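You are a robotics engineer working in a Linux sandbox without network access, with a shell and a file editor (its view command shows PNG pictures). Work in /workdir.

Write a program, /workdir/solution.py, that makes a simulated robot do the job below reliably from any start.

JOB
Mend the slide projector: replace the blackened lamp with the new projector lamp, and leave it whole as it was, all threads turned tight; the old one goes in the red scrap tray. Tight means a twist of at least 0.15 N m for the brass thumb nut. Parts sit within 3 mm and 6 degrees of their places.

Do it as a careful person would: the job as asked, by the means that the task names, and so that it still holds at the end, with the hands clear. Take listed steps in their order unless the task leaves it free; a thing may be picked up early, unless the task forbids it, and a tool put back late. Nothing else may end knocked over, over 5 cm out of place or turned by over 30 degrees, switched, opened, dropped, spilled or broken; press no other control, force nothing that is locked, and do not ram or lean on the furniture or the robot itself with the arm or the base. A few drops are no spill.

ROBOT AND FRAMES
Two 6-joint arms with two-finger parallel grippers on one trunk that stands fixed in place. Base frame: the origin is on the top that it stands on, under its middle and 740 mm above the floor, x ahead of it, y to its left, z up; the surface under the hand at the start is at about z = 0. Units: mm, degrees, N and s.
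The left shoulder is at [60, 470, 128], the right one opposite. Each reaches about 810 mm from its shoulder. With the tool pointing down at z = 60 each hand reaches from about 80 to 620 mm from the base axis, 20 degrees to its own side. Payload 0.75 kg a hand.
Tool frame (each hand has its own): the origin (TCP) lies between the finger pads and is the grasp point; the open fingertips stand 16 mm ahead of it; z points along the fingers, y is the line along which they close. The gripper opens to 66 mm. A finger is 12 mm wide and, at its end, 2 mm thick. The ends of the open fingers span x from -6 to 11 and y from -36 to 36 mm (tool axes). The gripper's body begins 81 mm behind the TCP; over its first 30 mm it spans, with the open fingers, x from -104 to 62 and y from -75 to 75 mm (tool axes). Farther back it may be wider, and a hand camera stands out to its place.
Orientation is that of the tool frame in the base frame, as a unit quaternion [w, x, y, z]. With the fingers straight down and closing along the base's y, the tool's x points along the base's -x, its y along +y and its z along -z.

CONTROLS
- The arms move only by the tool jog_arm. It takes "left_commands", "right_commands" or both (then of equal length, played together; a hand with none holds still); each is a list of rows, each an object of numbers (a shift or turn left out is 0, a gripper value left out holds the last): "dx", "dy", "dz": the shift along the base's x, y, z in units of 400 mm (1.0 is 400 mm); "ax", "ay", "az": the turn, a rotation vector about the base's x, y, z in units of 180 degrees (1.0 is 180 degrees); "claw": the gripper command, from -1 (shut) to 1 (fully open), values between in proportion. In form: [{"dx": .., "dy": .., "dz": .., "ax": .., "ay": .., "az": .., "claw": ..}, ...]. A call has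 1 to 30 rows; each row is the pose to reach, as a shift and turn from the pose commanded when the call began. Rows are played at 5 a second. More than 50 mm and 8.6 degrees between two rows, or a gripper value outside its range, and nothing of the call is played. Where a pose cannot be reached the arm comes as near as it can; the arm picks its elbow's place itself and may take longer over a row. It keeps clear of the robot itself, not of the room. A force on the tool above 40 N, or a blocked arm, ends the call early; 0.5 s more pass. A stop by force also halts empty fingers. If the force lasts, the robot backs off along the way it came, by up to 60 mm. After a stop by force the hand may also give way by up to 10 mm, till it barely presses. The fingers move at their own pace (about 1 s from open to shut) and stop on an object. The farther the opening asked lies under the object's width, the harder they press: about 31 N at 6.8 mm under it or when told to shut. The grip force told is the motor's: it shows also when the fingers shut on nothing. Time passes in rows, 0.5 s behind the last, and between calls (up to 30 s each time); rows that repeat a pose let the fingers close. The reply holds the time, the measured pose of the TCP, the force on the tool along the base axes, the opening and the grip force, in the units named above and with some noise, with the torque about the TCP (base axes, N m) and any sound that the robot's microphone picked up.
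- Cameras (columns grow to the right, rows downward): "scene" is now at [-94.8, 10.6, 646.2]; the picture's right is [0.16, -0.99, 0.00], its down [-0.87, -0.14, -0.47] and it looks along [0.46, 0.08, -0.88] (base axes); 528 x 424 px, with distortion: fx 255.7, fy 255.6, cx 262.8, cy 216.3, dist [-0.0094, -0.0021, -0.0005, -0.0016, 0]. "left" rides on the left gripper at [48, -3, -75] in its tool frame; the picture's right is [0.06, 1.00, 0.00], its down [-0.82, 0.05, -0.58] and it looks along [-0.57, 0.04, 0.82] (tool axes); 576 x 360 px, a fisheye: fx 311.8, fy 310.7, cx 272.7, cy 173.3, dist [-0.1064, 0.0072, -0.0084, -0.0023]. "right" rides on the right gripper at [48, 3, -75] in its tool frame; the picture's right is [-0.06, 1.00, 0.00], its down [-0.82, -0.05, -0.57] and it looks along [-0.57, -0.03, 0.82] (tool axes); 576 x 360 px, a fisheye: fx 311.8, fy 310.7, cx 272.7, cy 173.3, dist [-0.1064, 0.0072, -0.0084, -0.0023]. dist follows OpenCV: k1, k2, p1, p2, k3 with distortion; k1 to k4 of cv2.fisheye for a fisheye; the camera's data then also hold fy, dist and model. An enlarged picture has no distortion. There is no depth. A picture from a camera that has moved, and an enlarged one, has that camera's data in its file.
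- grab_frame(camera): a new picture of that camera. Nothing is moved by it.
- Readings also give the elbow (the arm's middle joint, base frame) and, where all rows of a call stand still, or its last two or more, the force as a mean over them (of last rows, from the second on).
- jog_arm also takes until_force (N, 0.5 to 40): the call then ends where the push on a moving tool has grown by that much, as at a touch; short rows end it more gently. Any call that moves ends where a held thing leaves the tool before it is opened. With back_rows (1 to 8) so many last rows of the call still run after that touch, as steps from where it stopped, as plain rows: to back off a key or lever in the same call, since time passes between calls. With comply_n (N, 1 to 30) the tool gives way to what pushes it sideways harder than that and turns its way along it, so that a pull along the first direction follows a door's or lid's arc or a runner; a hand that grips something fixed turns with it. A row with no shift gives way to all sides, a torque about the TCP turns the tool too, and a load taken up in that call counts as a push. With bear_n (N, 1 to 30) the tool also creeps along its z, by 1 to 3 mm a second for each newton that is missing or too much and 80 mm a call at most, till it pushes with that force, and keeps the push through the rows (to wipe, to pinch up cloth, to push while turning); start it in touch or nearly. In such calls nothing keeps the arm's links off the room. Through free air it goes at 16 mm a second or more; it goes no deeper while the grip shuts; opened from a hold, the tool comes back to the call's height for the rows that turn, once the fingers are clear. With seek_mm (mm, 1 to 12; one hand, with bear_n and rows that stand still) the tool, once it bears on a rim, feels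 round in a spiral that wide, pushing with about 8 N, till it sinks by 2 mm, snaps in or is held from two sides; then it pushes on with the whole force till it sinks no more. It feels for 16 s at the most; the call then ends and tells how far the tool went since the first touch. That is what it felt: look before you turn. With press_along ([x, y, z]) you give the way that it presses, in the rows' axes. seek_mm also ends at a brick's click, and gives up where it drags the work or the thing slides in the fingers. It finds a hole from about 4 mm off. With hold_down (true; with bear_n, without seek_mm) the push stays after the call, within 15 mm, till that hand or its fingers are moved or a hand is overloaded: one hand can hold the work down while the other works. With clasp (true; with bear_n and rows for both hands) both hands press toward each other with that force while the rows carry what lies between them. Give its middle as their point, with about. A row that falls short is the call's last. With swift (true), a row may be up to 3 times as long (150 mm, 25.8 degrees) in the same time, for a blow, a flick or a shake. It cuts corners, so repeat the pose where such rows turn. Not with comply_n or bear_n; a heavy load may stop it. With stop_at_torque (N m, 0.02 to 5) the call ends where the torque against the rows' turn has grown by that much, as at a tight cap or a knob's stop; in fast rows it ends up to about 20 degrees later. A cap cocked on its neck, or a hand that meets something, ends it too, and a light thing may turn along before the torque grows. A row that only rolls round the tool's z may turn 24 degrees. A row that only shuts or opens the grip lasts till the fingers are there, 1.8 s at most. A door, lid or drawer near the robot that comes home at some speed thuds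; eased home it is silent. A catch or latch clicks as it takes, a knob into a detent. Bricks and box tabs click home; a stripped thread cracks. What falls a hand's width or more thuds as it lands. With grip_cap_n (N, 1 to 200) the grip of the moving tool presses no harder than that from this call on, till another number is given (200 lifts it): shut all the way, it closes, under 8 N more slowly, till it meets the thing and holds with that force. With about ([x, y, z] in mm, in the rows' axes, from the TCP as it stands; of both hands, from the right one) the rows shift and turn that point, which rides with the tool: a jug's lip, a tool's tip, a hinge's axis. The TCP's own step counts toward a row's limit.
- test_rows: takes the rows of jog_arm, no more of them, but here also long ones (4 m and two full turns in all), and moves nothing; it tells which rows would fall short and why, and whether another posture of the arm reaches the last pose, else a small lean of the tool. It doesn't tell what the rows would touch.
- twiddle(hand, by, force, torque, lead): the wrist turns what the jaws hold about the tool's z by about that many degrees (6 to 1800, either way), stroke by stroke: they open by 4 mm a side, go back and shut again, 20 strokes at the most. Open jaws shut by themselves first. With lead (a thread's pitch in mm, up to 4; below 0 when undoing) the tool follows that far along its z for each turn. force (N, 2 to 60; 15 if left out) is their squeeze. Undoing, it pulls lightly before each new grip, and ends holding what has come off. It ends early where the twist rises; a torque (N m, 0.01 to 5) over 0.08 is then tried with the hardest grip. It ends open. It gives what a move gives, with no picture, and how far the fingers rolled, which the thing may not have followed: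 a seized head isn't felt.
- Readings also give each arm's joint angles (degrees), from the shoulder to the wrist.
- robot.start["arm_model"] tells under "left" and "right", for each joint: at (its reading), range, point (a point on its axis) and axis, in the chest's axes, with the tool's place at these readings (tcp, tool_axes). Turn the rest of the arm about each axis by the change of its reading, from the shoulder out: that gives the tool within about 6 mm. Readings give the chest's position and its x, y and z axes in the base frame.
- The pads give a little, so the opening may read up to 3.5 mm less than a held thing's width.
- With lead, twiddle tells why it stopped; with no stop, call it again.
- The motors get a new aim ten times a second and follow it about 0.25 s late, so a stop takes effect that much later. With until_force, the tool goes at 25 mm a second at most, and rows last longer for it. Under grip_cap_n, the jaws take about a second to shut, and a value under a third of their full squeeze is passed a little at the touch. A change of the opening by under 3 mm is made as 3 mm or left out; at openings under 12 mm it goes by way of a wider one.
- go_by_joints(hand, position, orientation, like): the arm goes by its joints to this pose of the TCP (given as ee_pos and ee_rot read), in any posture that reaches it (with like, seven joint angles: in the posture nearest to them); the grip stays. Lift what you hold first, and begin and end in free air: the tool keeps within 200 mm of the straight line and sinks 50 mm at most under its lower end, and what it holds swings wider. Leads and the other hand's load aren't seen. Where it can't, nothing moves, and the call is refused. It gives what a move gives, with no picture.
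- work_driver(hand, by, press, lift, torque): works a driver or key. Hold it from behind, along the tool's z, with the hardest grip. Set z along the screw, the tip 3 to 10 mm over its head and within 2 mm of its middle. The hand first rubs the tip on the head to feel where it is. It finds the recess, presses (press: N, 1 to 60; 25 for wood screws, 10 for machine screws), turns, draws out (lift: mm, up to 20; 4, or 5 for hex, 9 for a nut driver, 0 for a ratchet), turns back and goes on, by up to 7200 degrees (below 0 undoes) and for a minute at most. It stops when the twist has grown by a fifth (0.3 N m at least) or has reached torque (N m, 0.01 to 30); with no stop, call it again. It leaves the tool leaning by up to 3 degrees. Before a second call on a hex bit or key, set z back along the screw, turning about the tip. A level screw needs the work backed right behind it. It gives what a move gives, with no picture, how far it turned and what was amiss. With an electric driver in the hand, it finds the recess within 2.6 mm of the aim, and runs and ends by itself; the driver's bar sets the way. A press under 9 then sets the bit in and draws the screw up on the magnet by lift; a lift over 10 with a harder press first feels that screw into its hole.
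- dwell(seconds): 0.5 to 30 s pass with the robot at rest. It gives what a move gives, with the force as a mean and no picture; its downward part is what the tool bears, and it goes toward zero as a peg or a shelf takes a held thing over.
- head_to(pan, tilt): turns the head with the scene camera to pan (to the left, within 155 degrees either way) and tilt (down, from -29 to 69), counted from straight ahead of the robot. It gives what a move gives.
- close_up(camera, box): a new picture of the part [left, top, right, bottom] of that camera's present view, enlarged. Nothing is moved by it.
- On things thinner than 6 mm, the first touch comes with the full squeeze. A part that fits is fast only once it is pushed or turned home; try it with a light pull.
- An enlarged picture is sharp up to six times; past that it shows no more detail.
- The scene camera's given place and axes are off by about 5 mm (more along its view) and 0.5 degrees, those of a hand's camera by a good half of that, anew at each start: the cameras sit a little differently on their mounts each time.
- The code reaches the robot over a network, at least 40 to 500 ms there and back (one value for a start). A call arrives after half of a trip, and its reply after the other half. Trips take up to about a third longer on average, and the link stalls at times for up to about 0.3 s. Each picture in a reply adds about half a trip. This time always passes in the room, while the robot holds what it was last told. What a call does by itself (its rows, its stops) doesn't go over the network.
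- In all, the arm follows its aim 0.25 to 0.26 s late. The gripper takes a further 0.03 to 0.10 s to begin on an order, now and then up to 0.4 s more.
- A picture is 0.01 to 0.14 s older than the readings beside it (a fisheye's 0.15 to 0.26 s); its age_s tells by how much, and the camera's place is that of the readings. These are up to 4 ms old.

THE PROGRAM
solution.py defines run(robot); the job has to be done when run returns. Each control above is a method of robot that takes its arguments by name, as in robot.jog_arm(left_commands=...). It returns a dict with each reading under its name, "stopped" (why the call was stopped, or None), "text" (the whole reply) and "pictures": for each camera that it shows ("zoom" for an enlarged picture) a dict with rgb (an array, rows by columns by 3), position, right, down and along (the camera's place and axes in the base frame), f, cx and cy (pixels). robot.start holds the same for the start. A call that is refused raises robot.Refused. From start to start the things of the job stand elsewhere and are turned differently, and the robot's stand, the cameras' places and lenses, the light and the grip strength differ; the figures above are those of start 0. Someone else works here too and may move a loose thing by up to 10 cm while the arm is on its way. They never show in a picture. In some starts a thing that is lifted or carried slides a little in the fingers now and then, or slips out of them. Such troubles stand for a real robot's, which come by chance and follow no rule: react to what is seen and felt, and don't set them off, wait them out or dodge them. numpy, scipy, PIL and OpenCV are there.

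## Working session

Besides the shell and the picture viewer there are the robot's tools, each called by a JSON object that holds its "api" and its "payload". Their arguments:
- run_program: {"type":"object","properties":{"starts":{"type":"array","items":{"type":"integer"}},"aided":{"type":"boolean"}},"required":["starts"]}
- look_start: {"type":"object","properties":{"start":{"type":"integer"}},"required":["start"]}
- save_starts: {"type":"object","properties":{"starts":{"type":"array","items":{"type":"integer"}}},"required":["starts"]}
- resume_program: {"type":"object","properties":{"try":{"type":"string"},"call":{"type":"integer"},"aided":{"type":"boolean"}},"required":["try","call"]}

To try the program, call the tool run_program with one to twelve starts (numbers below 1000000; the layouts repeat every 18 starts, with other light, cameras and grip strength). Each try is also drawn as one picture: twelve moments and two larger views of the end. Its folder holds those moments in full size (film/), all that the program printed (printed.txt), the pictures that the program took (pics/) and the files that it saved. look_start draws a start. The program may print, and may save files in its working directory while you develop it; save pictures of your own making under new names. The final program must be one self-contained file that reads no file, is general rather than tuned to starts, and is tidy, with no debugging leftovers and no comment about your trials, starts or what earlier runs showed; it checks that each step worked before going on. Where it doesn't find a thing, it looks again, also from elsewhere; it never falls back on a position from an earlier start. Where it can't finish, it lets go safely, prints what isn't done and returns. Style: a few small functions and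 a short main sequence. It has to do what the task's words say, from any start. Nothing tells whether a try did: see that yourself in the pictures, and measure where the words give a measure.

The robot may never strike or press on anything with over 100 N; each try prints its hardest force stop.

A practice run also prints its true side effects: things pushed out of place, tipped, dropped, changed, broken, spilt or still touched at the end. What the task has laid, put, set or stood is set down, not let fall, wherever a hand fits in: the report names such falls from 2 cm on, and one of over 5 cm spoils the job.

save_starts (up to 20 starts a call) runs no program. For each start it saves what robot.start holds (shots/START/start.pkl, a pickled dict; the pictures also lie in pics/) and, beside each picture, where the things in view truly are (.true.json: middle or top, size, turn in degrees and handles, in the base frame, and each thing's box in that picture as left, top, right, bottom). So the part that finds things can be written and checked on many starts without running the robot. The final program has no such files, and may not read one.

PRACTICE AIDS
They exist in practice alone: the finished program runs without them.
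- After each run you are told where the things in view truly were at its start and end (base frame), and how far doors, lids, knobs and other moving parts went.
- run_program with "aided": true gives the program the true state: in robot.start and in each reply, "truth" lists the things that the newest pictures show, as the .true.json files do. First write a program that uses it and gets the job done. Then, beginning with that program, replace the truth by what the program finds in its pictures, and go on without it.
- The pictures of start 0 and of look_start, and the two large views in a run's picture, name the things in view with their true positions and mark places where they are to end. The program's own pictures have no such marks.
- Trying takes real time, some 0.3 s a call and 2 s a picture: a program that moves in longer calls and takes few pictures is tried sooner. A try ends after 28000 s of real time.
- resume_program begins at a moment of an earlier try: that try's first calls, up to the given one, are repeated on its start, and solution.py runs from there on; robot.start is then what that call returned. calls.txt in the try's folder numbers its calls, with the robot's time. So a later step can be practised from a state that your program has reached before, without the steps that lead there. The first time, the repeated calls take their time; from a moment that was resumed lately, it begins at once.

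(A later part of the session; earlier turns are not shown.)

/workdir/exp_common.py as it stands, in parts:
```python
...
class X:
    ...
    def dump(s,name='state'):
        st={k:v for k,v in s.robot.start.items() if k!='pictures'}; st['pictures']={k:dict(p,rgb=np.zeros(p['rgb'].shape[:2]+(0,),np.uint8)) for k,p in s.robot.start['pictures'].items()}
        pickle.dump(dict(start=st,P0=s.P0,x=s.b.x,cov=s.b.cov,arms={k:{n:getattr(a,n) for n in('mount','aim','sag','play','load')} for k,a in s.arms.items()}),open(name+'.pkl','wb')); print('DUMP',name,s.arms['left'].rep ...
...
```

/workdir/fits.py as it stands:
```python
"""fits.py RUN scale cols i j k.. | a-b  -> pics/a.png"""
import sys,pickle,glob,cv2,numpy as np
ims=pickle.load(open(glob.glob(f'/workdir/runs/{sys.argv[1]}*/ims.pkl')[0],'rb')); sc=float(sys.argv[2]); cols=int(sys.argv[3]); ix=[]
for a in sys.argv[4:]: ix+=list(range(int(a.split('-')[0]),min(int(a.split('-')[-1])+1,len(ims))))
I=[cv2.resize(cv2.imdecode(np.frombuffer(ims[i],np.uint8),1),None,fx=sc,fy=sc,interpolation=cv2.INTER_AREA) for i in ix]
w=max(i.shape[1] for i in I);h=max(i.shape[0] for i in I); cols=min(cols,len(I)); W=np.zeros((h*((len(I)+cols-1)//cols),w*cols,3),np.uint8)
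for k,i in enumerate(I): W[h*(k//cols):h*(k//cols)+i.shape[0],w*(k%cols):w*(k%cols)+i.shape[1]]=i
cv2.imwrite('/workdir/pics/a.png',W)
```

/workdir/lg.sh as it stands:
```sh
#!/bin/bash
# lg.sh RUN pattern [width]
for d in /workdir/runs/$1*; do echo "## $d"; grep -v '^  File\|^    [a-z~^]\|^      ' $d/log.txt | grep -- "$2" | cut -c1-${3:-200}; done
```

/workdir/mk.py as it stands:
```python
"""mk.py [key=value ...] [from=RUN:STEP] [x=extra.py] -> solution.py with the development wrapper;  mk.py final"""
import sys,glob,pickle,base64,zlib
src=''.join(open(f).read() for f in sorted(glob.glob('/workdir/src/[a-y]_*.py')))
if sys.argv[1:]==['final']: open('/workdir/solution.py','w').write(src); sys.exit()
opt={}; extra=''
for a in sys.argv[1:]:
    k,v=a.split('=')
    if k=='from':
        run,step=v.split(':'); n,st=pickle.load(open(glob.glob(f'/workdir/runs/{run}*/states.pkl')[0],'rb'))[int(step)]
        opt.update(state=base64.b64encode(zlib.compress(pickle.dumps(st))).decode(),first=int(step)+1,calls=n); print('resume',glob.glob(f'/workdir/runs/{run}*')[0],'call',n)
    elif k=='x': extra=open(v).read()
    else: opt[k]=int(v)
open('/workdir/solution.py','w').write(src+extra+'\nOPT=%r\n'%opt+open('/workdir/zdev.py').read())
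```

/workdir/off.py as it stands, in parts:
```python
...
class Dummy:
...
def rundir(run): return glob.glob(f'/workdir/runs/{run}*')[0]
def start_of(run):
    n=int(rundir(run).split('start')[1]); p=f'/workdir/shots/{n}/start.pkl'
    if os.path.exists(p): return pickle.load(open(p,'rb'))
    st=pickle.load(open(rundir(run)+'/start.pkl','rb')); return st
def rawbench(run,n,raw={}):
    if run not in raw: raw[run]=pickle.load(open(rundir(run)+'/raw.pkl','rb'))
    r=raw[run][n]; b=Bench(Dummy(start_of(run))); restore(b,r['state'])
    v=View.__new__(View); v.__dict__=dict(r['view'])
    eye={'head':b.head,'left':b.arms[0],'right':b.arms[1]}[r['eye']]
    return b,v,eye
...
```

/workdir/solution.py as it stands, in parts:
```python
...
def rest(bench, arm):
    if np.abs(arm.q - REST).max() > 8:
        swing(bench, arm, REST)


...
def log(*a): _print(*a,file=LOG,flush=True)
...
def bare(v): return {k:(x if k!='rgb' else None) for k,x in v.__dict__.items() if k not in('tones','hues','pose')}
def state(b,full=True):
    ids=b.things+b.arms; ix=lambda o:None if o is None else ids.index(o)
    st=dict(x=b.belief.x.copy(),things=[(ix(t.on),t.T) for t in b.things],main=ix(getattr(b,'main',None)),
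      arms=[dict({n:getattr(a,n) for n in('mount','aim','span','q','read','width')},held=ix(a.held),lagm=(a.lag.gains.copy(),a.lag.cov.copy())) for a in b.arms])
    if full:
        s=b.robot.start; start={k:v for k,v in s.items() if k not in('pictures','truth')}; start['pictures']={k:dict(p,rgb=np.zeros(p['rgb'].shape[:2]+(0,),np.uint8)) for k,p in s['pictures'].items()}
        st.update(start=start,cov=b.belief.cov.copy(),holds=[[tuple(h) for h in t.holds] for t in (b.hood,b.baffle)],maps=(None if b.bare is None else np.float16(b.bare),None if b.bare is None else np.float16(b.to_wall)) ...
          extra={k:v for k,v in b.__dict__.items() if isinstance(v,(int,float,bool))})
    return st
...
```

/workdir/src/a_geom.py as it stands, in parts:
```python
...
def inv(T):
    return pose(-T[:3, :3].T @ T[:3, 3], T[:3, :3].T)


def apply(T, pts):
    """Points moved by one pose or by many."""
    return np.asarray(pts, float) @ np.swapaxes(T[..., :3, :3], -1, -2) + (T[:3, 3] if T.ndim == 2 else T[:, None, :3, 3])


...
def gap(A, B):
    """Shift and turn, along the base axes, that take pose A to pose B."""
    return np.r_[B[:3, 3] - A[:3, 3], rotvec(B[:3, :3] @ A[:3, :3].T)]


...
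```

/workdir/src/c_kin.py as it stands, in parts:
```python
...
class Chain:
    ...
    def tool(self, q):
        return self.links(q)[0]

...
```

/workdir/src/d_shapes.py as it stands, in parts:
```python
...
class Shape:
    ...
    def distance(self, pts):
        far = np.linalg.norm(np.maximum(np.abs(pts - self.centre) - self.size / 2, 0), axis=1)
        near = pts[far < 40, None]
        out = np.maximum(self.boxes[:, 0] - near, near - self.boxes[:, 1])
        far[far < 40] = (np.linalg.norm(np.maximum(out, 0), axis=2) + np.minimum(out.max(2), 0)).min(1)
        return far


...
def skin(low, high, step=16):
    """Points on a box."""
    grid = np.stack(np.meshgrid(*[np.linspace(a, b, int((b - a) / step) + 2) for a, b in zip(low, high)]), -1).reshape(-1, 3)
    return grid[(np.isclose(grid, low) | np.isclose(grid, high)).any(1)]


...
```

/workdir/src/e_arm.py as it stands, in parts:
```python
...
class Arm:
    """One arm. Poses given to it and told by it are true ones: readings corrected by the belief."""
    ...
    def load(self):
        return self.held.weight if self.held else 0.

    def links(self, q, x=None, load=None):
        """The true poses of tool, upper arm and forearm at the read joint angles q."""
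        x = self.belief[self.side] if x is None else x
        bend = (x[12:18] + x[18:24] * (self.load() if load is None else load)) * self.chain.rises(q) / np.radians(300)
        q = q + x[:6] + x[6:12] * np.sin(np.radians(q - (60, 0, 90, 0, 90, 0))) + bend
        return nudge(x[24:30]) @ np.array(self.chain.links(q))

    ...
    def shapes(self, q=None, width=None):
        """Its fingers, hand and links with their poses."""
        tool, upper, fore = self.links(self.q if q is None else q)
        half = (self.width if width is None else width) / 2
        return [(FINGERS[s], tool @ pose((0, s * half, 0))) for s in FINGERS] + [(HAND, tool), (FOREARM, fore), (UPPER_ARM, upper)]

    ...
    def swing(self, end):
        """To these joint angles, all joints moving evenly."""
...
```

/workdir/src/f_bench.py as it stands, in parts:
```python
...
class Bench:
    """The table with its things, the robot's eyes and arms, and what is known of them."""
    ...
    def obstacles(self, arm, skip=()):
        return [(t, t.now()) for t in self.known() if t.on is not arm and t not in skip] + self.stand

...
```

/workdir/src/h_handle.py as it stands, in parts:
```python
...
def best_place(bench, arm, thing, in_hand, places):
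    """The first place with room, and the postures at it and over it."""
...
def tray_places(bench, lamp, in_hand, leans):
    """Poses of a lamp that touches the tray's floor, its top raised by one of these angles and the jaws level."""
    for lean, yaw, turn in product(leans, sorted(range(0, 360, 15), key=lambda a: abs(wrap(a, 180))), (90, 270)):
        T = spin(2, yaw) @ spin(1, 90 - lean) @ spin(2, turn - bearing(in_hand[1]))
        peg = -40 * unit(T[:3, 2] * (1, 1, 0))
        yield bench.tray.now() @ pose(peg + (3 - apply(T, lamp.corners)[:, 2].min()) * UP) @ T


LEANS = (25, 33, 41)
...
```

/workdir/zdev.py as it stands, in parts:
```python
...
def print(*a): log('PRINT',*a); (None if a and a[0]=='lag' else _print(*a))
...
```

```bash
cd /workdir && cat > t9.py <<'E'
from off import *
import sys
def bench_at(run,n=None):
    raw=pickle.load(open(rundir(run)+'/raw.pkl','rb')); n=n or max(raw); b,v,eye=rawbench(run,n)
    st=pickle.load(open(rundir(run)+'/states.pkl','rb')); s=st[max(st)][1]
    b.bare,b.to_wall=(np.float64(m) for m in s['maps'])
    return b
def detail(b,arm,q):
    own=arm.shapes(q)+([(arm.held,arm.links(q)[0]@arm.held.T)] if arm.held else [])
    obs=b.obstacles(arm)
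    out=[]
    for nm,(s,T) in zip('f f hand fore upper held'.split(),own):
        p=apply(T,s.skin); d=[(round(float(o.distance(apply(inv(To),p)).min())),getattr(o,'name','stand')) for o,To in obs]+[(round(p[:,2].min()),'table')]
        out.append((nm,)+min(d))
    return out
def show(arm,end):
    print(arm.side,'from',arm.q.round(0),'to',end.round(0),'read-true',gap(arm.links(end)[0],arm.chain.tool(end)).round(0))
    for q in np.linspace(arm.q,end,4)[1:]: print('    ',detail(b,arm,q))
    arm.q=end
Arm.swing=show
for run,n in eval(sys.argv[1]):
    b=bench_at(run,n); arm=b.main; lamp=b.old; print(run,n)
    place,qs=best_place(b,arm,lamp,lamp.T,tray_places(b,lamp,lamp.T,LEANS)); swing(b,arm,qs[-1])
E
grep -n 'FIT.*scrap\|REFUSED' runs/024_start1/log.txt runs/024_start2/log.txt | cut -c1-130; grep -A12 'Trouble: it found' runs/024_start1/log.txt | cut -c1-150
```

```text
runs/024_start1/log.txt:36:  FIT12 h look<spot<survey 0.87 n356 0.0s  | scrap tray 0.90 [-3.  -3.1  2.9  0.3 -0.2 -2.4]
runs/024_start1/log.txt:278:  FIT42 l look<scrap<throw_out 0.94 n213 0.2s  | scrap tray 0.97 [ 3.2  4.1 -1.9 -0.8 -0.1 -0.2]
runs/024_start1/log.txt:280:REFUSED go_by_joints it found no way there; nothing moved swing<swing<put
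runs/024_start1/log.txt:283:  FIT43 l look<scrap<throw_out 0.89 n245 0.2s  | scrap tray 0.96 [ 1.9 -1.7  1.5  0.6  0.4  0.2]
runs/024_start1/log.txt:287:  FIT44 l look<put<scrap 0.91 n244 0.0s  | old lamp 0.95 [ 0.  -0.  -0.4  0.  -0.1  0. ]
runs/024_start1/log.txt:295:  FIT45 l look<put<scrap 0.45 n288 1.3s  | old lamp 0.53 [10.4 -1.5  0.9  3.1 -1.1  0.4]
runs/024_start2/log.txt:37:  FIT12 h look<spot<survey 0.76 n393 0.3s  | scrap tray 0.90 [-2.5 -3.   1.7  0.3 -0.4  3.5]
runs/024_start2/log.txt:39:  FIT13 h look<spot<survey 0.23 n392 0.9s  | scrap tray 0.31 [-15.4  -5.4  -3.   -0.4   0.5  -1.5]
runs/024_start2/log.txt:41:  FIT14 h look<spot<survey 0.23 n382 0.9s  | scrap tray 0.36 [-1.   0.4 -1.3 -0.9  3.2  3.6]
runs/024_start2/log.txt:43:  FIT15 h look<spot<survey 0.18 n374 1.0s  | scrap tray 0.25 [-0.5  6.2  0.  -1.2  0.7  3.5]
runs/024_start2/log.txt:295:  FIT45 l look<scrap<throw_out 0.85 n249 0.0s  | scrap tray 0.91 [ 2.   0.2 -1.4 -0.4 -0.3  0.4]
runs/024_start2/log.txt:297:REFUSED go_by_joints it found no way there; nothing moved swing<swing<put
runs/024_start2/log.txt:300:  FIT46 l look<scrap<throw_out 0.86 n252 0.0s  | scrap tray 0.92 [-0.  -0.1  0.2  0.1  0.1 -0. ]
runs/024_start2/log.txt:302:REFUSED go_by_joints it found no way there; nothing moved swing<swing<put
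PRINT Trouble: it found no way there; nothing moved
346.5 l swing<swing<peer B[202.8 355.  136.7] ln[-0.1  0.2] j6 -77 lag F[-2.9, 1.5, -2.4] Mz0.05 w30.7/26.0  
  FIT43 l look<scrap<throw_out 0.89 n245 0.2s  | scrap tray 0.96 [ 1.9 -1.7  1.5  0.6  0.4  0.2]
   -> scrap tray [177.9 290.3  17.5] axis [ 0. -0.  1.] yaw 70 err [-4.9 -0.3 -2.5]
348.9 l swing<swing<put B[140.3 322.5 211.3] ln[-28.2 -46.6] j6 -147 lag F[-2.3, -1.7, -1.5] Mz0.04 w30.7/25.6  
350.2 l swing<swing<put B[190.9 316.8  95. ] ln[-18.2 -48.6] j6 -147 lag F[1.8, 0.7, 2.0] Mz-0.07 w30.7/25.9  
  FIT44 l look<put<scrap 0.91 n244 0.0s  | old lamp 0.95 [ 0.  -0.  -0.4  0.  -0.1  0. ]
   -> old lamp [180.4 289.4  79.7] axis [0.32 0.85 0.42] yaw 168 inhand [ 0.3  0.3 60.2] [-0.   -0.01 -1.  ] err [-7.4  0.6 -2.7]
351.8 l go<put<scrap B[189.4 316.4  63.1] ln[-17.8 -48.6] j6 -155 lag[ 0.2 -0.1  0.2  0.2] F[1.2, 0.2, 2.9] Mz-0.02 w30.7/26.0  
352.9 l go<feel<put B[188.9 316.2  62.2] ln[-17.9 -48.6] j6 -155 lag[-2.  -1.  -1.1 -0.6] F[2.0, 0.6, 1.0] Mz-0.09 w30.7/25.9  ["left hand out of reac
353.9 l go<feel<put B[188.8 316.1  62. ] ln[-17.8 -48.7] j6 -155 lag[-2.2 -0.8 -3.5 -0.8] F[1.7, 0.1, 0.9] Mz-0.03 w30.7/25.6  
354.7 l go<put<scrap B[188.4 315.7  63.1] ln[-17.9 -48.7] j6 -155 lag[-0.2 -0.5 -1.2 -0.3] F[-0.1, 0.4, -4.7] Mz0.04 w30.7/26.0  
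355.7 l jaws<let_go<put B[187.9 315.8  63.6] ln[-18.  -48.7] j6 -155 lag[ 0.2 -0.6 -1.7 -0.3] F[-0.3, -1.7, -2.8] Mz0.06 w44.6/0.1  
```

```bash
cd /workdir && python3 t9.py "[('024_start1',42),('024_start1',43),('024_start2',46)]"; sed -n 289,305p runs/024_start1/log.txt | cut -c1-420; grep -h -o '\[".*\|\[.[a-z].*' runs/02*/log.txt | grep -v '^\[[0-9 -]' | grep 'reach\|heard\|short' | sed 's/[0-9.]\+/N/g' | cut -c1-200 | sort | uniq -c | sort -rn | head
```

```text
024_start1 42
left from [ 59. -41. 142.   1.  80.   3.] to [ 59. -51. 138.   1.  94.   3.] read-true [-2.  0. -2.  0.  1.  2.]
     [('f', 41, 'stand'), ('f', 29, 'stand'), ('hand', 37, 'stand'), ('fore', 131, 'stand'), ('upper', 29, 'stand'), ('held', 30, 'stand')]
     [('f', 39, 'stand'), ('f', 20, 'stand'), ('hand', 51, 'stand'), ('fore', 143, 'stand'), ('upper', 26, 'stand'), ('held', 18, 'stand')]
     [('f', 28, 'stand'), ('f', 8, 'stand'), ('hand', 65, 'stand'), ('fore', 136, 'stand'), ('upper', 26, 'stand'), ('held', 5, 'stand')]
left from [ 59. -51. 138.   1.  94.   3.] to [  -4.  -29.  147.   56.  109. -147.] read-true [-2. -2.  1.  1.  3.  2.]
     [('f', 24, 'stand'), ('f', 17, 'stand'), ('hand', 36, 'stand'), ('fore', 126, 'stand'), ('upper', 28, 'stand'), ('held', 17, 'stand')]
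     [('f', 28, 'stand'), ('f', 40, 'stand'), ('hand', 16, 'stand'), ('fore', 97, 'stand'), ('upper', 38, 'stand'), ('held', 27, 'hood')]
     [('f', 35, 'stand'), ('f', 41, 'stand'), ('hand', 11, 'stand'), ('fore', 75, 'stand'), ('upper', 44, 'stand'), ('held', 41, 'stand')]
left from [  -4.  -29.  147.   56.  109. -147.] to [  -4.   -9.  155.   56.   81. -147.] read-true [-6. -0.  2.  1.  3.  2.]
     [('f', 41, 'stand'), ('f', 44, 'stand'), ('hand', 9, 'stand'), ('fore', 55, 'stand'), ('upper', 53, 'stand'), ('held', 41, 'stand')]
     [('f', 42, 'stand'), ('f', 53, 'stand'), ('hand', 12, 'stand'), ('fore', 41, 'stand'), ('upper', 59, 'stand'), ('held', 40, 'stand')]
     [('f', 40, 'stand'), ('f', 46, 'scrap tray'), ('hand', 17, 'stand'), ('fore', 42, 'stand'), ('upper', 61, 'stand'), ('held', 32, 'scrap tray')]
024_start1 43
left from [ 39. -31. 137.   1.  76. -77.] to [  -6.  -27.  147.   56.  109. -149.] read-true [-2. -2.  1.  1.  3.  2.]
     [('f', 31, 'stand'), ('f', 40, 'stand'), ('hand', 28, 'stand'), ('fore', 102, 'stand'), ('upper', 43, 'stand'), ('held', 30, 'scrap tray')]
     [('f', 22, 'stand'), ('f', 40, 'stand'), ('hand', 17, 'stand'), ('fore', 91, 'stand'), ('upper', 45, 'stand'), ('held', 41, 'stand')]
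     [('f', 37, 'stand'), ('f', 41, 'stand'), ('hand', 15, 'stand'), ('fore', 74, 'stand'), ('upper', 47, 'stand'), ('held', 42, 'stand')]
left from [  -6.  -27.  147.   56.  109. -149.] to [  -6.   -7.  155.   56.   81. -149.] read-true [-6. -0.  2.  1.  3.  2.]
     [('f', 40, 'stand'), ('f', 45, 'stand'), ('hand', 13, 'stand'), ('fore', 55, 'stand'), ('upper', 55, 'stand'), ('held', 40, 'stand')]
     [('f', 41, 'stand'), ('f', 53, 'stand'), ('hand', 15, 'stand'), ('fore', 41, 'stand'), ('upper', 61, 'stand'), ('held', 41, 'stand')]
     [('f', 41, 'stand'), ('f', 46, 'scrap tray'), ('hand', 18, 'stand'), ('fore', 40, 'stand'), ('upper', 59, 'stand'), ('held', 32, 'scrap tray')]
024_start2 46
left from [ 19. -33. 137.  -1.  77. -79.] to [ 75.   4. 121. -35. 114. 156.] read-true [ 1.  2.  6.  2. -0.  0.]
     [('f', 40, 'stand'), ('f', 53, 'stand'), ('hand', 40, 'stand'), ('fore', 120, 'stand'), ('upper', 60, 'stand'), ('held', 34, 'scrap tray')]
     [('f', 44, 'stand'), ('f', 40, 'stand'), ('hand', 48, 'stand'), ('fore', 95, 'projector'), ('upper', 66, 'stand'), ('held', 40, 'stand')]
     [('f', 59, 'projector'), ('f', 40, 'stand'), ('hand', 43, 'projector'), ('fore', 58, 'projector'), ('upper', 54, 'stand'), ('held', 40, 'stand')]
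left from [ 75.   4. 121. -35. 114. 156.] to [ 75.  14. 125. -35. 100. 156.] read-true [ 2.  2.  6.  2. -0. -0.]
     [('f', 53, 'projector'), ('f', 45, 'stand'), ('hand', 40, 'projector'), ('fore', 46, 'projector'), ('upper', 49, 'stand'), ('held', 41, 'stand')]
     [('f', 51, 'projector'), ('f', 48, 'stand'), ('hand', 41, 'projector'), ('fore', 40, 'projector'), ('upper', 44, 'stand'), ('held', 40, 'scrap tray')]
     [('f', 47, 'scrap tray'), ('f', 47, 'scrap tray'), ('hand', 40, 'projector'), ('fore', 40, 'projector'), ('upper', 44, 'stand'), ('held', 27, 'scrap tray')]
351.8 l go<put<scrap B[189.4 316.4  63.1] ln[-17.8 -48.6] j6 -155 lag[ 0.2 -0.1  0.2  0.2] F[1.2, 0.2, 2.9] Mz-0.02 w30.7/26.0  
352.9 l go<feel<put B[188.9 316.2  62.2] ln[-17.9 -48.6] j6 -155 lag[-2.  -1.  -1.1 -0.6] F[2.0, 0.6, 1.0] Mz-0.09 w30.7/25.9  ["left hand out of reach, approached as far as the arm can: row 2 (row 2: the arm would meet the robot's body; short by 3.0 mm and 1.0 degrees)"]
353.9 l go<feel<put B[188.8 316.1  62. ] ln[-17.8 -48.7] j6 -155 lag[-2.2 -0.8 -3.5 -0.8] F[1.7, 0.1, 0.9] Mz-0.03 w30.7/25.6  
354.7 l go<put<scrap B[188.4 315.7  63.1] ln[-17.9 -48.7] j6 -155 lag[-0.2 -0.5 -1.2 -0.3] F[-0.1, 0.4, -4.7] Mz0.04 w30.7/26.0  
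355.7 l jaws<let_go<put B[187.9 315.8  63.6] ln[-18.  -48.7] j6 -155 lag[ 0.2 -0.6 -1.7 -0.3] F[-0.3, -1.7, -2.8] Mz0.06 w44.6/0.1  
357.1 l go<let_go<put B[202.2 349.6  84.6] ln[-17.5 -49.1] j6 -151 lag[ 1.6  1.2 -1.2 -0.4] F[-1.3, -1.1, -3.3] Mz0.03 w44.6/0.1  
  FIT45 l look<put<scrap 0.45 n288 1.3s  | old lamp 0.53 [10.4 -1.5  0.9  3.1 -1.1  0.4]
  FIT46 l look<look<put 0.63 n268 0.9s  | old lamp 0.74 [-18.4   3.7   1.   -1.3   0.8   1.6]
   -> old lamp [178.8 289.4  18. ] axis [0.34 0.94 0.  ] yaw 70 err [-22.8  11.6   2. ]
   -> old lamp [178.8 289.4  18. ] axis [0.34 0.94 0.  ] yaw 70 err [-22.8  11.6   2. ]
  FIT47 l look<spot<find 0.44 n122 1.3s  | old lamp 0.53 [ 5.8  3.4 -2.9 -1.2  1.8 -4.3]
   -> old lamp [287.  161.5  18. ] axis [-0.81 -0.59  0.  ] yaw -144 err [-131.   139.5    2. ]
  FIT48 l look<spot<find 0.33 n160 1.3s  | old lamp 0.38 [-3.5 -9.1 16.   0.8  5.6  1.7]
   -> old lamp [255.8 286.8  18. ] axis [-0.98  0.21  0.  ] yaw 168 err [-99.8  14.2   2. ]
  FIT49 l look<spot<find 0.38 n285 1.2s  | old lamp 0.44 [11.7 10.8 -8.4  0.8  0.6 -1.2]
   -> old lamp [269.5 302.8  18. ] axis [-0.98 -0.21  0.  ] yaw -168 err [-113.5   -1.8    2. ]
366.6 l swing<swing<rest B[277.2 472.3 346.9] ln[6.1 0.2] j6 -0 lag F[-0.9, 1.1, -3.5] Mz-0.07 w44.6/0.1  
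      4 ['heard: pop']
      3 ['heard: snap']
      1 ["left hand out of reach, approached as far as the arm can: row N (row N: the arm would meet the robot's body; short by N mm and N degrees)"]
```

```bash
cd /workdir && cat > x5.py <<'E'

def test(arm,qs):
    steps=[gap(arm.aim,arm.chain.tool(q)) for q in qs]
    rows = [dict(zip(('dx', 'dy', 'dz', 'ax', 'ay', 'az'), np.r_[s[:3] / 400, s[3:] / 180].tolist())) for s in steps]
    r=arm.robot.test_rows(**{arm.side+'_commands':rows}); return r
def prepare(bench):
    for arm,m in ((bench.arms[1],np.array([-1,1,1,-1,1,-1])),(bench.arms[0],np.ones(6))):
        rest(bench,arm)
        A,B=np.array([19,-33,137,-1,77,-79.])*m,np.array([75,4,121,-35,114,156.])*m
        arm.swing(A)
        r=test(arm,np.linspace(A,B,15)[1:]); log('  TEST',{k:v for k,v in r.items() if k!='pictures'})
        for f in (1,.9,.75,.5):
            try: arm.swing(A+(B-A)*f); log('  TEST ok',f,arm.q); break
            except bench.robot.Refused as e: log('  TEST refused',f)
        if f<1:
            try: arm.swing(B); log('  TEST ok rest of it',arm.q)
            except bench.robot.Refused as e: log('  TEST refused rest')
        arm.swing(A); rest(bench,arm)
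    # map the body
    arm=bench.arms[0]; rng=np.random.default_rng(0); out=[]
    A=np.array([20,-30,130,0,80,0.]); arm.swing(A)
    while len(out)<260:
        q=np.array([rng.uniform(-40,90),rng.uniform(-60,20),rng.uniform(110,160),rng.uniform(-70,70),rng.uniform(60,122),rng.uniform(-160,160)])
        own=arm.shapes(q,45); pts=np.vstack([apply(T,s.skin) for s,T in own[:3]])
        d=min(s.distance(apply(inv(T),pts)).min() for s,T in bench.stand)
        if pts[:,2].min()<0 or not 0<d<60: continue
        mid=np.r_[A[:3],(A[3:]+q[3:])/2]; mid2=np.r_[q[0],A[1:3]-(5,15),q[3:]]
        r=test(arm,[(A+mid)/2,mid,(mid+mid2)/2,mid2,(mid2+q)/2,q]); out.append((q,d,r['text']))
    pickle.dump(out,open('body.pkl','wb'))
def steps_of(b): return [('x',prepare,())]
def state(*a): return None
E
python3 mk.py last=0 tries=1 pics=0 x=x5.py; sed -i 's/^def state(b,full=True):/def state(b,full=True):\n    if b.projector.T is None: return None/' solution.py
```

```text
(no output)
```

{"api": "run_program", "payload": {"starts": [2]}}

```text
start 2: the program ran to its end; ended at 100 s after 273 calls; force stops 0; side effects: none; picture: runs/026_start2/film.png
truly, at the start (base frame, mm): slide projector middle [246.0, 37.0, 87.0], turned -114.0 degrees; lamp hood middle [273.0, 97.0, 107.0], turned -114.0 degrees; new projector lamp middle [270.0, -278.0, 24.0], turned 91.0 degrees; brass thumb nut middle [239.0, 113.0, 178.0], turned -114.0 degrees; brass thumb nut middle [308.0, 81.0, 178.0], turned -114.0 degrees; scrap top [224.0, 345.0, 4.0], turned -68.0 degrees; red scrap tray middle [224.0, 345.0, 15.0], turned -68.0 degrees; spare lamp parts board middle [233.0, -244.0, 11.0], turned -77.0 degrees; projector leaflet middle [543.0, 413.0, 133.0],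 turned -89.0 degrees
truly, at the end (base frame, mm): slide projector middle [246.0, 37.0, 87.0], turned -114.0 degrees; lamp hood middle [273.0, 97.0, 107.0], turned -114.0 degrees; new projector lamp middle [270.0, -278.0, 24.0], turned 91.0 degrees; brass thumb nut middle [239.0, 113.0, 178.0], turned -114.0 degrees; brass thumb nut middle [308.0, 81.0, 178.0], turned -114.0 degrees; scrap top [224.0, 345.0, 4.0], turned -68.0 degrees; red scrap tray middle [224.0, 345.0, 15.0], turned -68.0 degrees; projector leaflet middle [543.0, 413.0, 133.0], turned -89.0 degrees; toaster browning dial middle [80.0, 731.0, 38.0], turned to 100.0 degrees (shut 0.0, open 250.0); spare lamp parts board middle [233.0, -244.0, 11.0], turned -77.0 degrees
truly, parts that move: toaster browning dial turns from 0 (shut) to 250 (open) degrees: 100 at the start, 100 to 100 on the way, 100 at the end
Done.
```

```bash
cd /workdir; ./lg.sh 026 'TEST' 700; python3 - <<'E'
import pickle,re,collections
o=pickle.load(open('/workdir/runs/026_start2/body.pkl','rb'))
c=collections.Counter(re.sub(r'[0-9.]+','N',t)[:230] for q,d,t in o)
for k,v in c.most_common(8): print(v,k)
E
```

```text
## /workdir/runs/026_start2
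  TEST {'stopped': None, 'text': 'every row is in reach', 'every row is in reach': ''}
  TEST ok 1 [ -74.88    4.38  121.2    34.72  114.02 -155.71]
  TEST {'stopped': None, 'text': 'every row is in reach', 'every row is in reach': ''}
  TEST ok 1 [ 74.79   4.39 121.24 -34.81 113.97 155.48]
226 every row is in reach
9 left hand would fall short: row N (row N: the arm would meet the robot's body; short by N mm and N degrees; no clear posture reaches the last pose from here)
8 left hand would fall short: row N, N, N (row N: joint N at its end (N is at the shoulder); short by N mm and N degrees; another posture of the arm reaches the last pose)
5 left hand would fall short: row N, N (row N: joint N at its end (N is at the shoulder); short by N mm and N degrees; another posture of the arm reaches the last pose)
3 left hand would fall short: row N (row N: the arm would meet the robot's body; short by N mm and N degrees; no clear posture reaches the last pose from here; it does with the tool turned by [N, N, N] degrees about the base axes)
2 left hand would fall short: row N (row N: the arm would meet the robot's body; short by N mm and N degrees; no clear posture reaches the last pose from here; it does with the tool turned by [N, -N, -N] degrees about the base axes)
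2 left hand would fall short: row N (row N: the arm would meet the robot's body; short by N mm and N degrees; no clear posture reaches the last pose from here; it does with the tool turned by [-N, -N, N] degrees about the base axes)
1 left hand would fall short: row N (row N: the arm would meet the robot's body; short by N mm and N degrees; another posture of the arm reaches the last pose)
```

```bash
cd /workdir && cat > t10.py <<'E'
from off import *
import re
b=Bench(Dummy(start_of('024_start2'))); arm=b.arms[0]
o=pickle.load(open('/workdir/runs/026_start2/body.pkl','rb'))
rows=[]
for q,d,t in o:
    if 'in reach' in t: k=0
    elif 'body' in t and 'row 6' in t: k=1
    else: continue
    own=arm.shapes(q,45); ds=[]
    for s,T in own[:3]:
        p=apply(T,s.skin); dd=np.array([o_.distance(apply(inv(To),p)) for o_,To in b.stand]); i=np.unravel_index(dd.argmin(),dd.shape)
        ds.append((dd.min(),i[0],s.skin[i[1]].round(0),p[i[1]].round(0)))
    m=min(range(3),key=lambda i:ds[i][0])
    rows.append((d,k,m,ds[m],re.findall(r'short by ([0-9.]+)',t)))
for r in sorted(rows,key=lambda r:r[0]):
    if r[0]<22 or r[1]: print(round(r[0],1),'BODY' if r[1] else 'ok  ','ffh'[r[2]],r[3][1:],r[4])
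E
python3 t10.py; sed -n 292,303p runs/024_start2/log.txt | cut -c1-200
```

```text
0.6 ok   h (np.int64(1), array([  62.,   10., -100.]), array([117., 409., 164.])) []
1.0 BODY h (np.int64(1), array([-22., -75., -78.]), array([121., 426., 142.])) ['10.0']
1.2 ok   h (np.int64(1), array([ 24., -75., -78.]), array([ 96., 428., 189.])) []
1.7 BODY f (np.int64(1), array([-10.,  -2.,  -9.]), array([121., 479., 189.])) ['10.0']
2.0 ok   f (np.int64(1), array([-10.,  10.,  -9.]), array([ 91., 411., 190.])) []
2.2 ok   h (np.int64(1), array([ 24., -75., -78.]), array([ 34., 408., 188.])) []
2.8 BODY f (np.int64(1), array([-7., -7., -1.]), array([120., 533.,  46.])) ['67.0']
3.0 ok   h (np.int64(1), array([  24.,   75., -112.]), array([123., 430., 177.])) []
3.2 BODY f (np.int64(1), array([-10.,  10.,  -9.]), array([123., 410.,  46.])) ['44.0']
3.4 ok   h (np.int64(1), array([-22.,  75., -89.]), array([ 33., 407., 190.])) []
3.8 ok   h (np.int64(1), array([ 62.,  10., -70.]), array([ 83., 411., 192.])) []
4.0 BODY h (np.int64(1), array([ 24.,  60., -78.]), array([169., 441.,  26.])) ['11.0']
4.1 ok   f (np.int64(1), array([-19.,  18., -34.]), array([ 90., 408., 192.])) []
4.3 BODY f (np.int64(1), array([ 9., -0., 16.]), array([144., 455.,  29.])) ['52.0']
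4.7 ok   h (np.int64(1), array([  -7.,  -75., -101.]), array([122., 413., 192.])) []
5.2 ok   f (np.int64(1), array([-22.,  20., -42.]), array([ 54., 407., 192.])) []
5.4 BODY f (np.int64(1), array([-1., -0., 16.]), array([123., 406.,  40.])) ['27.0']
5.8 BODY f (np.int64(1), array([14., 10., -9.]), array([125., 407.,  84.])) ['53.0']
6.0 BODY h (np.int64(1), array([  24.,  -75., -101.]), array([126., 409., 117.])) ['5.0']
6.2 ok   h (np.int64(1), array([ 24.,  75., -78.]), array([122., 536., 185.])) []
6.7 ok   h (np.int64(1), array([ 24.,  75., -78.]), array([  9., 403., 151.])) []
7.3 ok   h (np.int64(1), array([-106.,  -24.,  -92.]), array([ 83., 403., 188.])) []
7.5 BODY h (np.int64(1), array([ -49.,   24., -130.]), array([122., 417., 195.])) ['15.0']
7.9 BODY f (np.int64(1), array([-1., -0., 16.]), array([126., 559.,  33.])) ['38.0']
8.0 ok   f (np.int64(1), array([-1.,  2., 16.]), array([ 38., 405., 194.])) []
8.2 ok   f (np.int64(1), array([-1., -2., 16.]), array([121., 529., 196.])) []
8.3 ok   f (np.int64(1), array([-1.,  0., 16.]), array([115., 502., 196.])) []
8.5 ok   h (np.int64(1), array([-106.,   24., -104.]), array([119., 411., 197.])) []
8.7 ok   f (np.int64(1), array([ 9., -0., 16.]), array([126., 404., 113.])) []
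8.7 ok   f (np.int64(1), array([-1., -2., 16.]), array([ 41., 401., 171.])) []
8.9 BODY h (np.int64(1), array([ -22.,  -75., -112.]), array([ 56., 401., 184.])) ['10.0']
9.2 ok   f (np.int64(1), array([-25.,   6., -50.]), array([122., 539., 161.])) []
9.4 ok   h (np.int64(1), array([ 24.,  75., -78.]), array([129., 462., 192.])) []
10.2 BODY f (np.int64(1), array([ 9., -0., 16.]), array([125., 401.,  80.])) ['22.0']
10.2 BODY h (np.int64(1), array([ 24., -75., -78.]), array([100., 400., 171.])) ['10.0']
10.2 ok   f (np.int64(1), array([11., -4.,  8.]), array([130., 532., 171.])) []
10.3 ok   h (np.int64(1), array([  62.,  -10., -100.]), array([130., 408., 144.])) []
10.6 ok   h (np.int64(1), array([-106.,  -24.,  -92.]), array([130., 534., 113.])) []
10.8 ok   h (np.int64(1), array([  24.,  -75., -101.]), array([ 91., 400., 192.])) []
11.4 ok   h (np.int64(1), array([ 62.,  10., -70.]), array([129., 489., 195.])) []
13.3 ok   h (np.int64(1), array([ 62., -10., -70.]), array([126., 541., 192.])) []
14.3 BODY h (np.int64(1), array([ -22.,  -75., -112.]), array([ 92., 544., 171.])) ['12.0']
14.6 ok   h (np.int64(1), array([  9.,  75., -78.]), array([128., 398., 158.])) []
14.9 ok   h (np.int64(1), array([  62.,  -10., -100.]), array([135., 426., 158.])) []
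14.9 ok   h (np.int64(1), array([-106.,    0., -117.]), array([122., 395., 183.])) []
15.2 ok   h (np.int64(1), array([  62.,   10., -100.]), array([113., 395., 169.])) []
15.3 ok   h (np.int64(1), array([-22., -75., -78.]), array([117., 480., 203.])) []
15.4 ok   h (np.int64(1), array([  24.,  -75., -101.]), array([135., 447., 190.])) []
15.6 ok   h (np.int64(1), array([  62.,  -10., -100.]), array([128., 543., 193.])) []
15.8 ok   h (np.int64(1), array([  62.,    0., -100.]), array([110., 400., 200.])) []
16.0 BODY f (np.int64(1), array([-1., -2., 16.]), array([136., 528., 111.])) ['12.0']
16.7 ok   f (np.int64(1), array([-25.,  23., -50.]), array([136., 404., 182.])) []
17.2 ok   h (np.int64(1), array([-22.,  75., -78.]), array([122., 448., 205.])) []
18.4 ok   h (np.int64(1), array([-106.,  -24., -130.]), array([137., 403., 149.])) []
18.6 ok   f (np.int64(1), array([ 9., -2., 16.]), array([148., 563.,  39.])) []
18.8 ok   h (np.int64(1), array([-22., -75., -78.]), array([122., 419., 207.])) []
19.1 ok   h (np.int64(1), array([ 24., -75., -78.]), array([139., 476., 185.])) []
20.3 ok   h (np.int64(1), array([-106.,  -24.,  -92.]), array([ 64., 412., 208.])) []
20.4 ok   h (np.int64(1), array([  62.,  -10., -100.]), array([ 90., 390., 174.])) []
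20.6 BODY f (np.int64(1), array([-1.,  2., 16.]), array([141., 462.,  70.])) ['35.0']
20.9 ok   h (np.int64(1), array([-22.,  75., -78.]), array([136., 397., 183.])) []
20.9 ok   h (np.int64(1), array([-106.,  -24.,  -92.]), array([137., 435., 200.])) []
20.9 ok   f (np.int64(1), array([-1.,  2., 16.]), array([119., 389., 141.])) []
21.0 ok   f (np.int64(1), array([ 22., -20., -42.]), array([ 74., 399., 206.])) []
25.2 BODY h (np.int64(1), array([ 24., -75., -78.]), array([145., 501., 138.])) ['20.0']
40.0 BODY h (np.int64(1), array([ 34.,  10., -70.]), array([177., 332., 121.])) ['4.0']
  FIT44 l look<lift_out<pick 0.96 n253 0.0s  | old lamp 0.96 [ 0.7  0.1 -3.6  0.3 -0.7  0.1]
   -> old lamp [272.4  98.1 240.7] axis [-0.01  0.02  1.  ] yaw -115 inhand [ 0.5  0.7 61.2] [-0.01 -0.01 -1.  ] err [-0.4  0.9 -0.7]
405.1 l swing<swing<peer B[229.  412.8 138.6] ln[ 0.2 -0.1] j6 -79 lag F[3.6, -1.8, 1.6] Mz0.09 w30.7/25.9  
  FIT45 l look<scrap<throw_out 0.85 n249 0.0s  | scrap tray 0.91 [ 2.   0.2 -1.4 -0.4 -0.3  0.4]
   -> scrap tray [225.4 344.2  15.3] axis [-0.01  0.    1.  ] yaw 112 err [-1.4  0.8 -0.3]
REFUSED go_by_joints it found no way there; nothing moved swing<swing<put
PRINT Trouble: it found no way there; nothing moved
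407.1 l swing<swing<peer B[229.6 413.  137.8] ln[ 0.2 -0.1] j6 -79 lag F[-1.4, 0.1, 0.8] Mz0.06 w30.7/26.3  
  FIT46 l look<scrap<throw_out 0.86 n252 0.0s  | scrap tray 0.92 [-0.  -0.1  0.2  0.1  0.1 -0. ]
   -> scrap tray [225.4 344.1  15.5] axis [-0.01  0.    1.  ] yaw 112 err [-1.4  0.9 -0.5]
REFUSED go_by_joints it found no way there; nothing moved swing<swing<put
PRINT Trouble: it found no way there; nothing moved
```

```bash
cd /workdir && sed -n 305,316p runs/024_start1/log.txt | cut -c1-170; python3 fits.py 024_start1 0.6 3 44-47 50 51
```

```text
366.6 l swing<swing<rest B[277.2 472.3 346.9] ln[6.1 0.2] j6 -0 lag F[-0.9, 1.1, -3.5] Mz-0.07 w44.6/0.1  
  FIT50 h look<spot<find 0.37 n178 0.9s  | old lamp 0.51 [29.7  8.6  5.8 -0.5 -1.2  5.4]
   -> old lamp [140.6 234.7  18. ] axis [-0.81  0.59  0.  ] yaw 144 err [15.4 66.3  2. ]
  FIT51 h look<spot<find 0.30 n183 1.0s  | old lamp 0.39 [ 20.4 -14.8   0.3  -1.3  -0.7   0.8]
   -> old lamp [100.  286.3  18. ] axis [ 0.5  -0.87  0.  ] yaw -60 err [56.  14.7  2. ]
  FIT52 h look<spot<find 0.37 n201 1.0s  | old lamp 0.52 [ 2.1 -2.  -0.7 -1.4  2.  -6. ]
   -> old lamp [127.1 268.7  18. ] axis [-0.81 -0.59  0.  ] yaw -144 err [28.9 32.3  2. ]
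  FIT53 h look<spot<find 0.38 n122 1.0s  | old lamp 0.52 [-8.9  8.1 -0.6 -1.6 -0.6 -5.2]
   -> old lamp [149.5 234.9  18. ] axis [-0.31  0.95  0.  ] yaw 108 err [ 6.5 66.1  2. ]
372.9 l swing<swing<peer B[185.4 393.  183.7] ln[ 0.3 -0. ] j6 -64 lag F[1.9, -0.5, 2.1] Mz0.09 w44.6/0.1  
  FIT54 l look<spot<find 0.94 n259 0.6s  | old lamp 1.00 [-1.6  1.3  1.1 -0.3  0.5 11.3]
   -> old lamp [158.6 300.3  19.1] axis [ 0.32  0.95 -0.01] yaw -145 err [-2.6  0.7  0.9]
```

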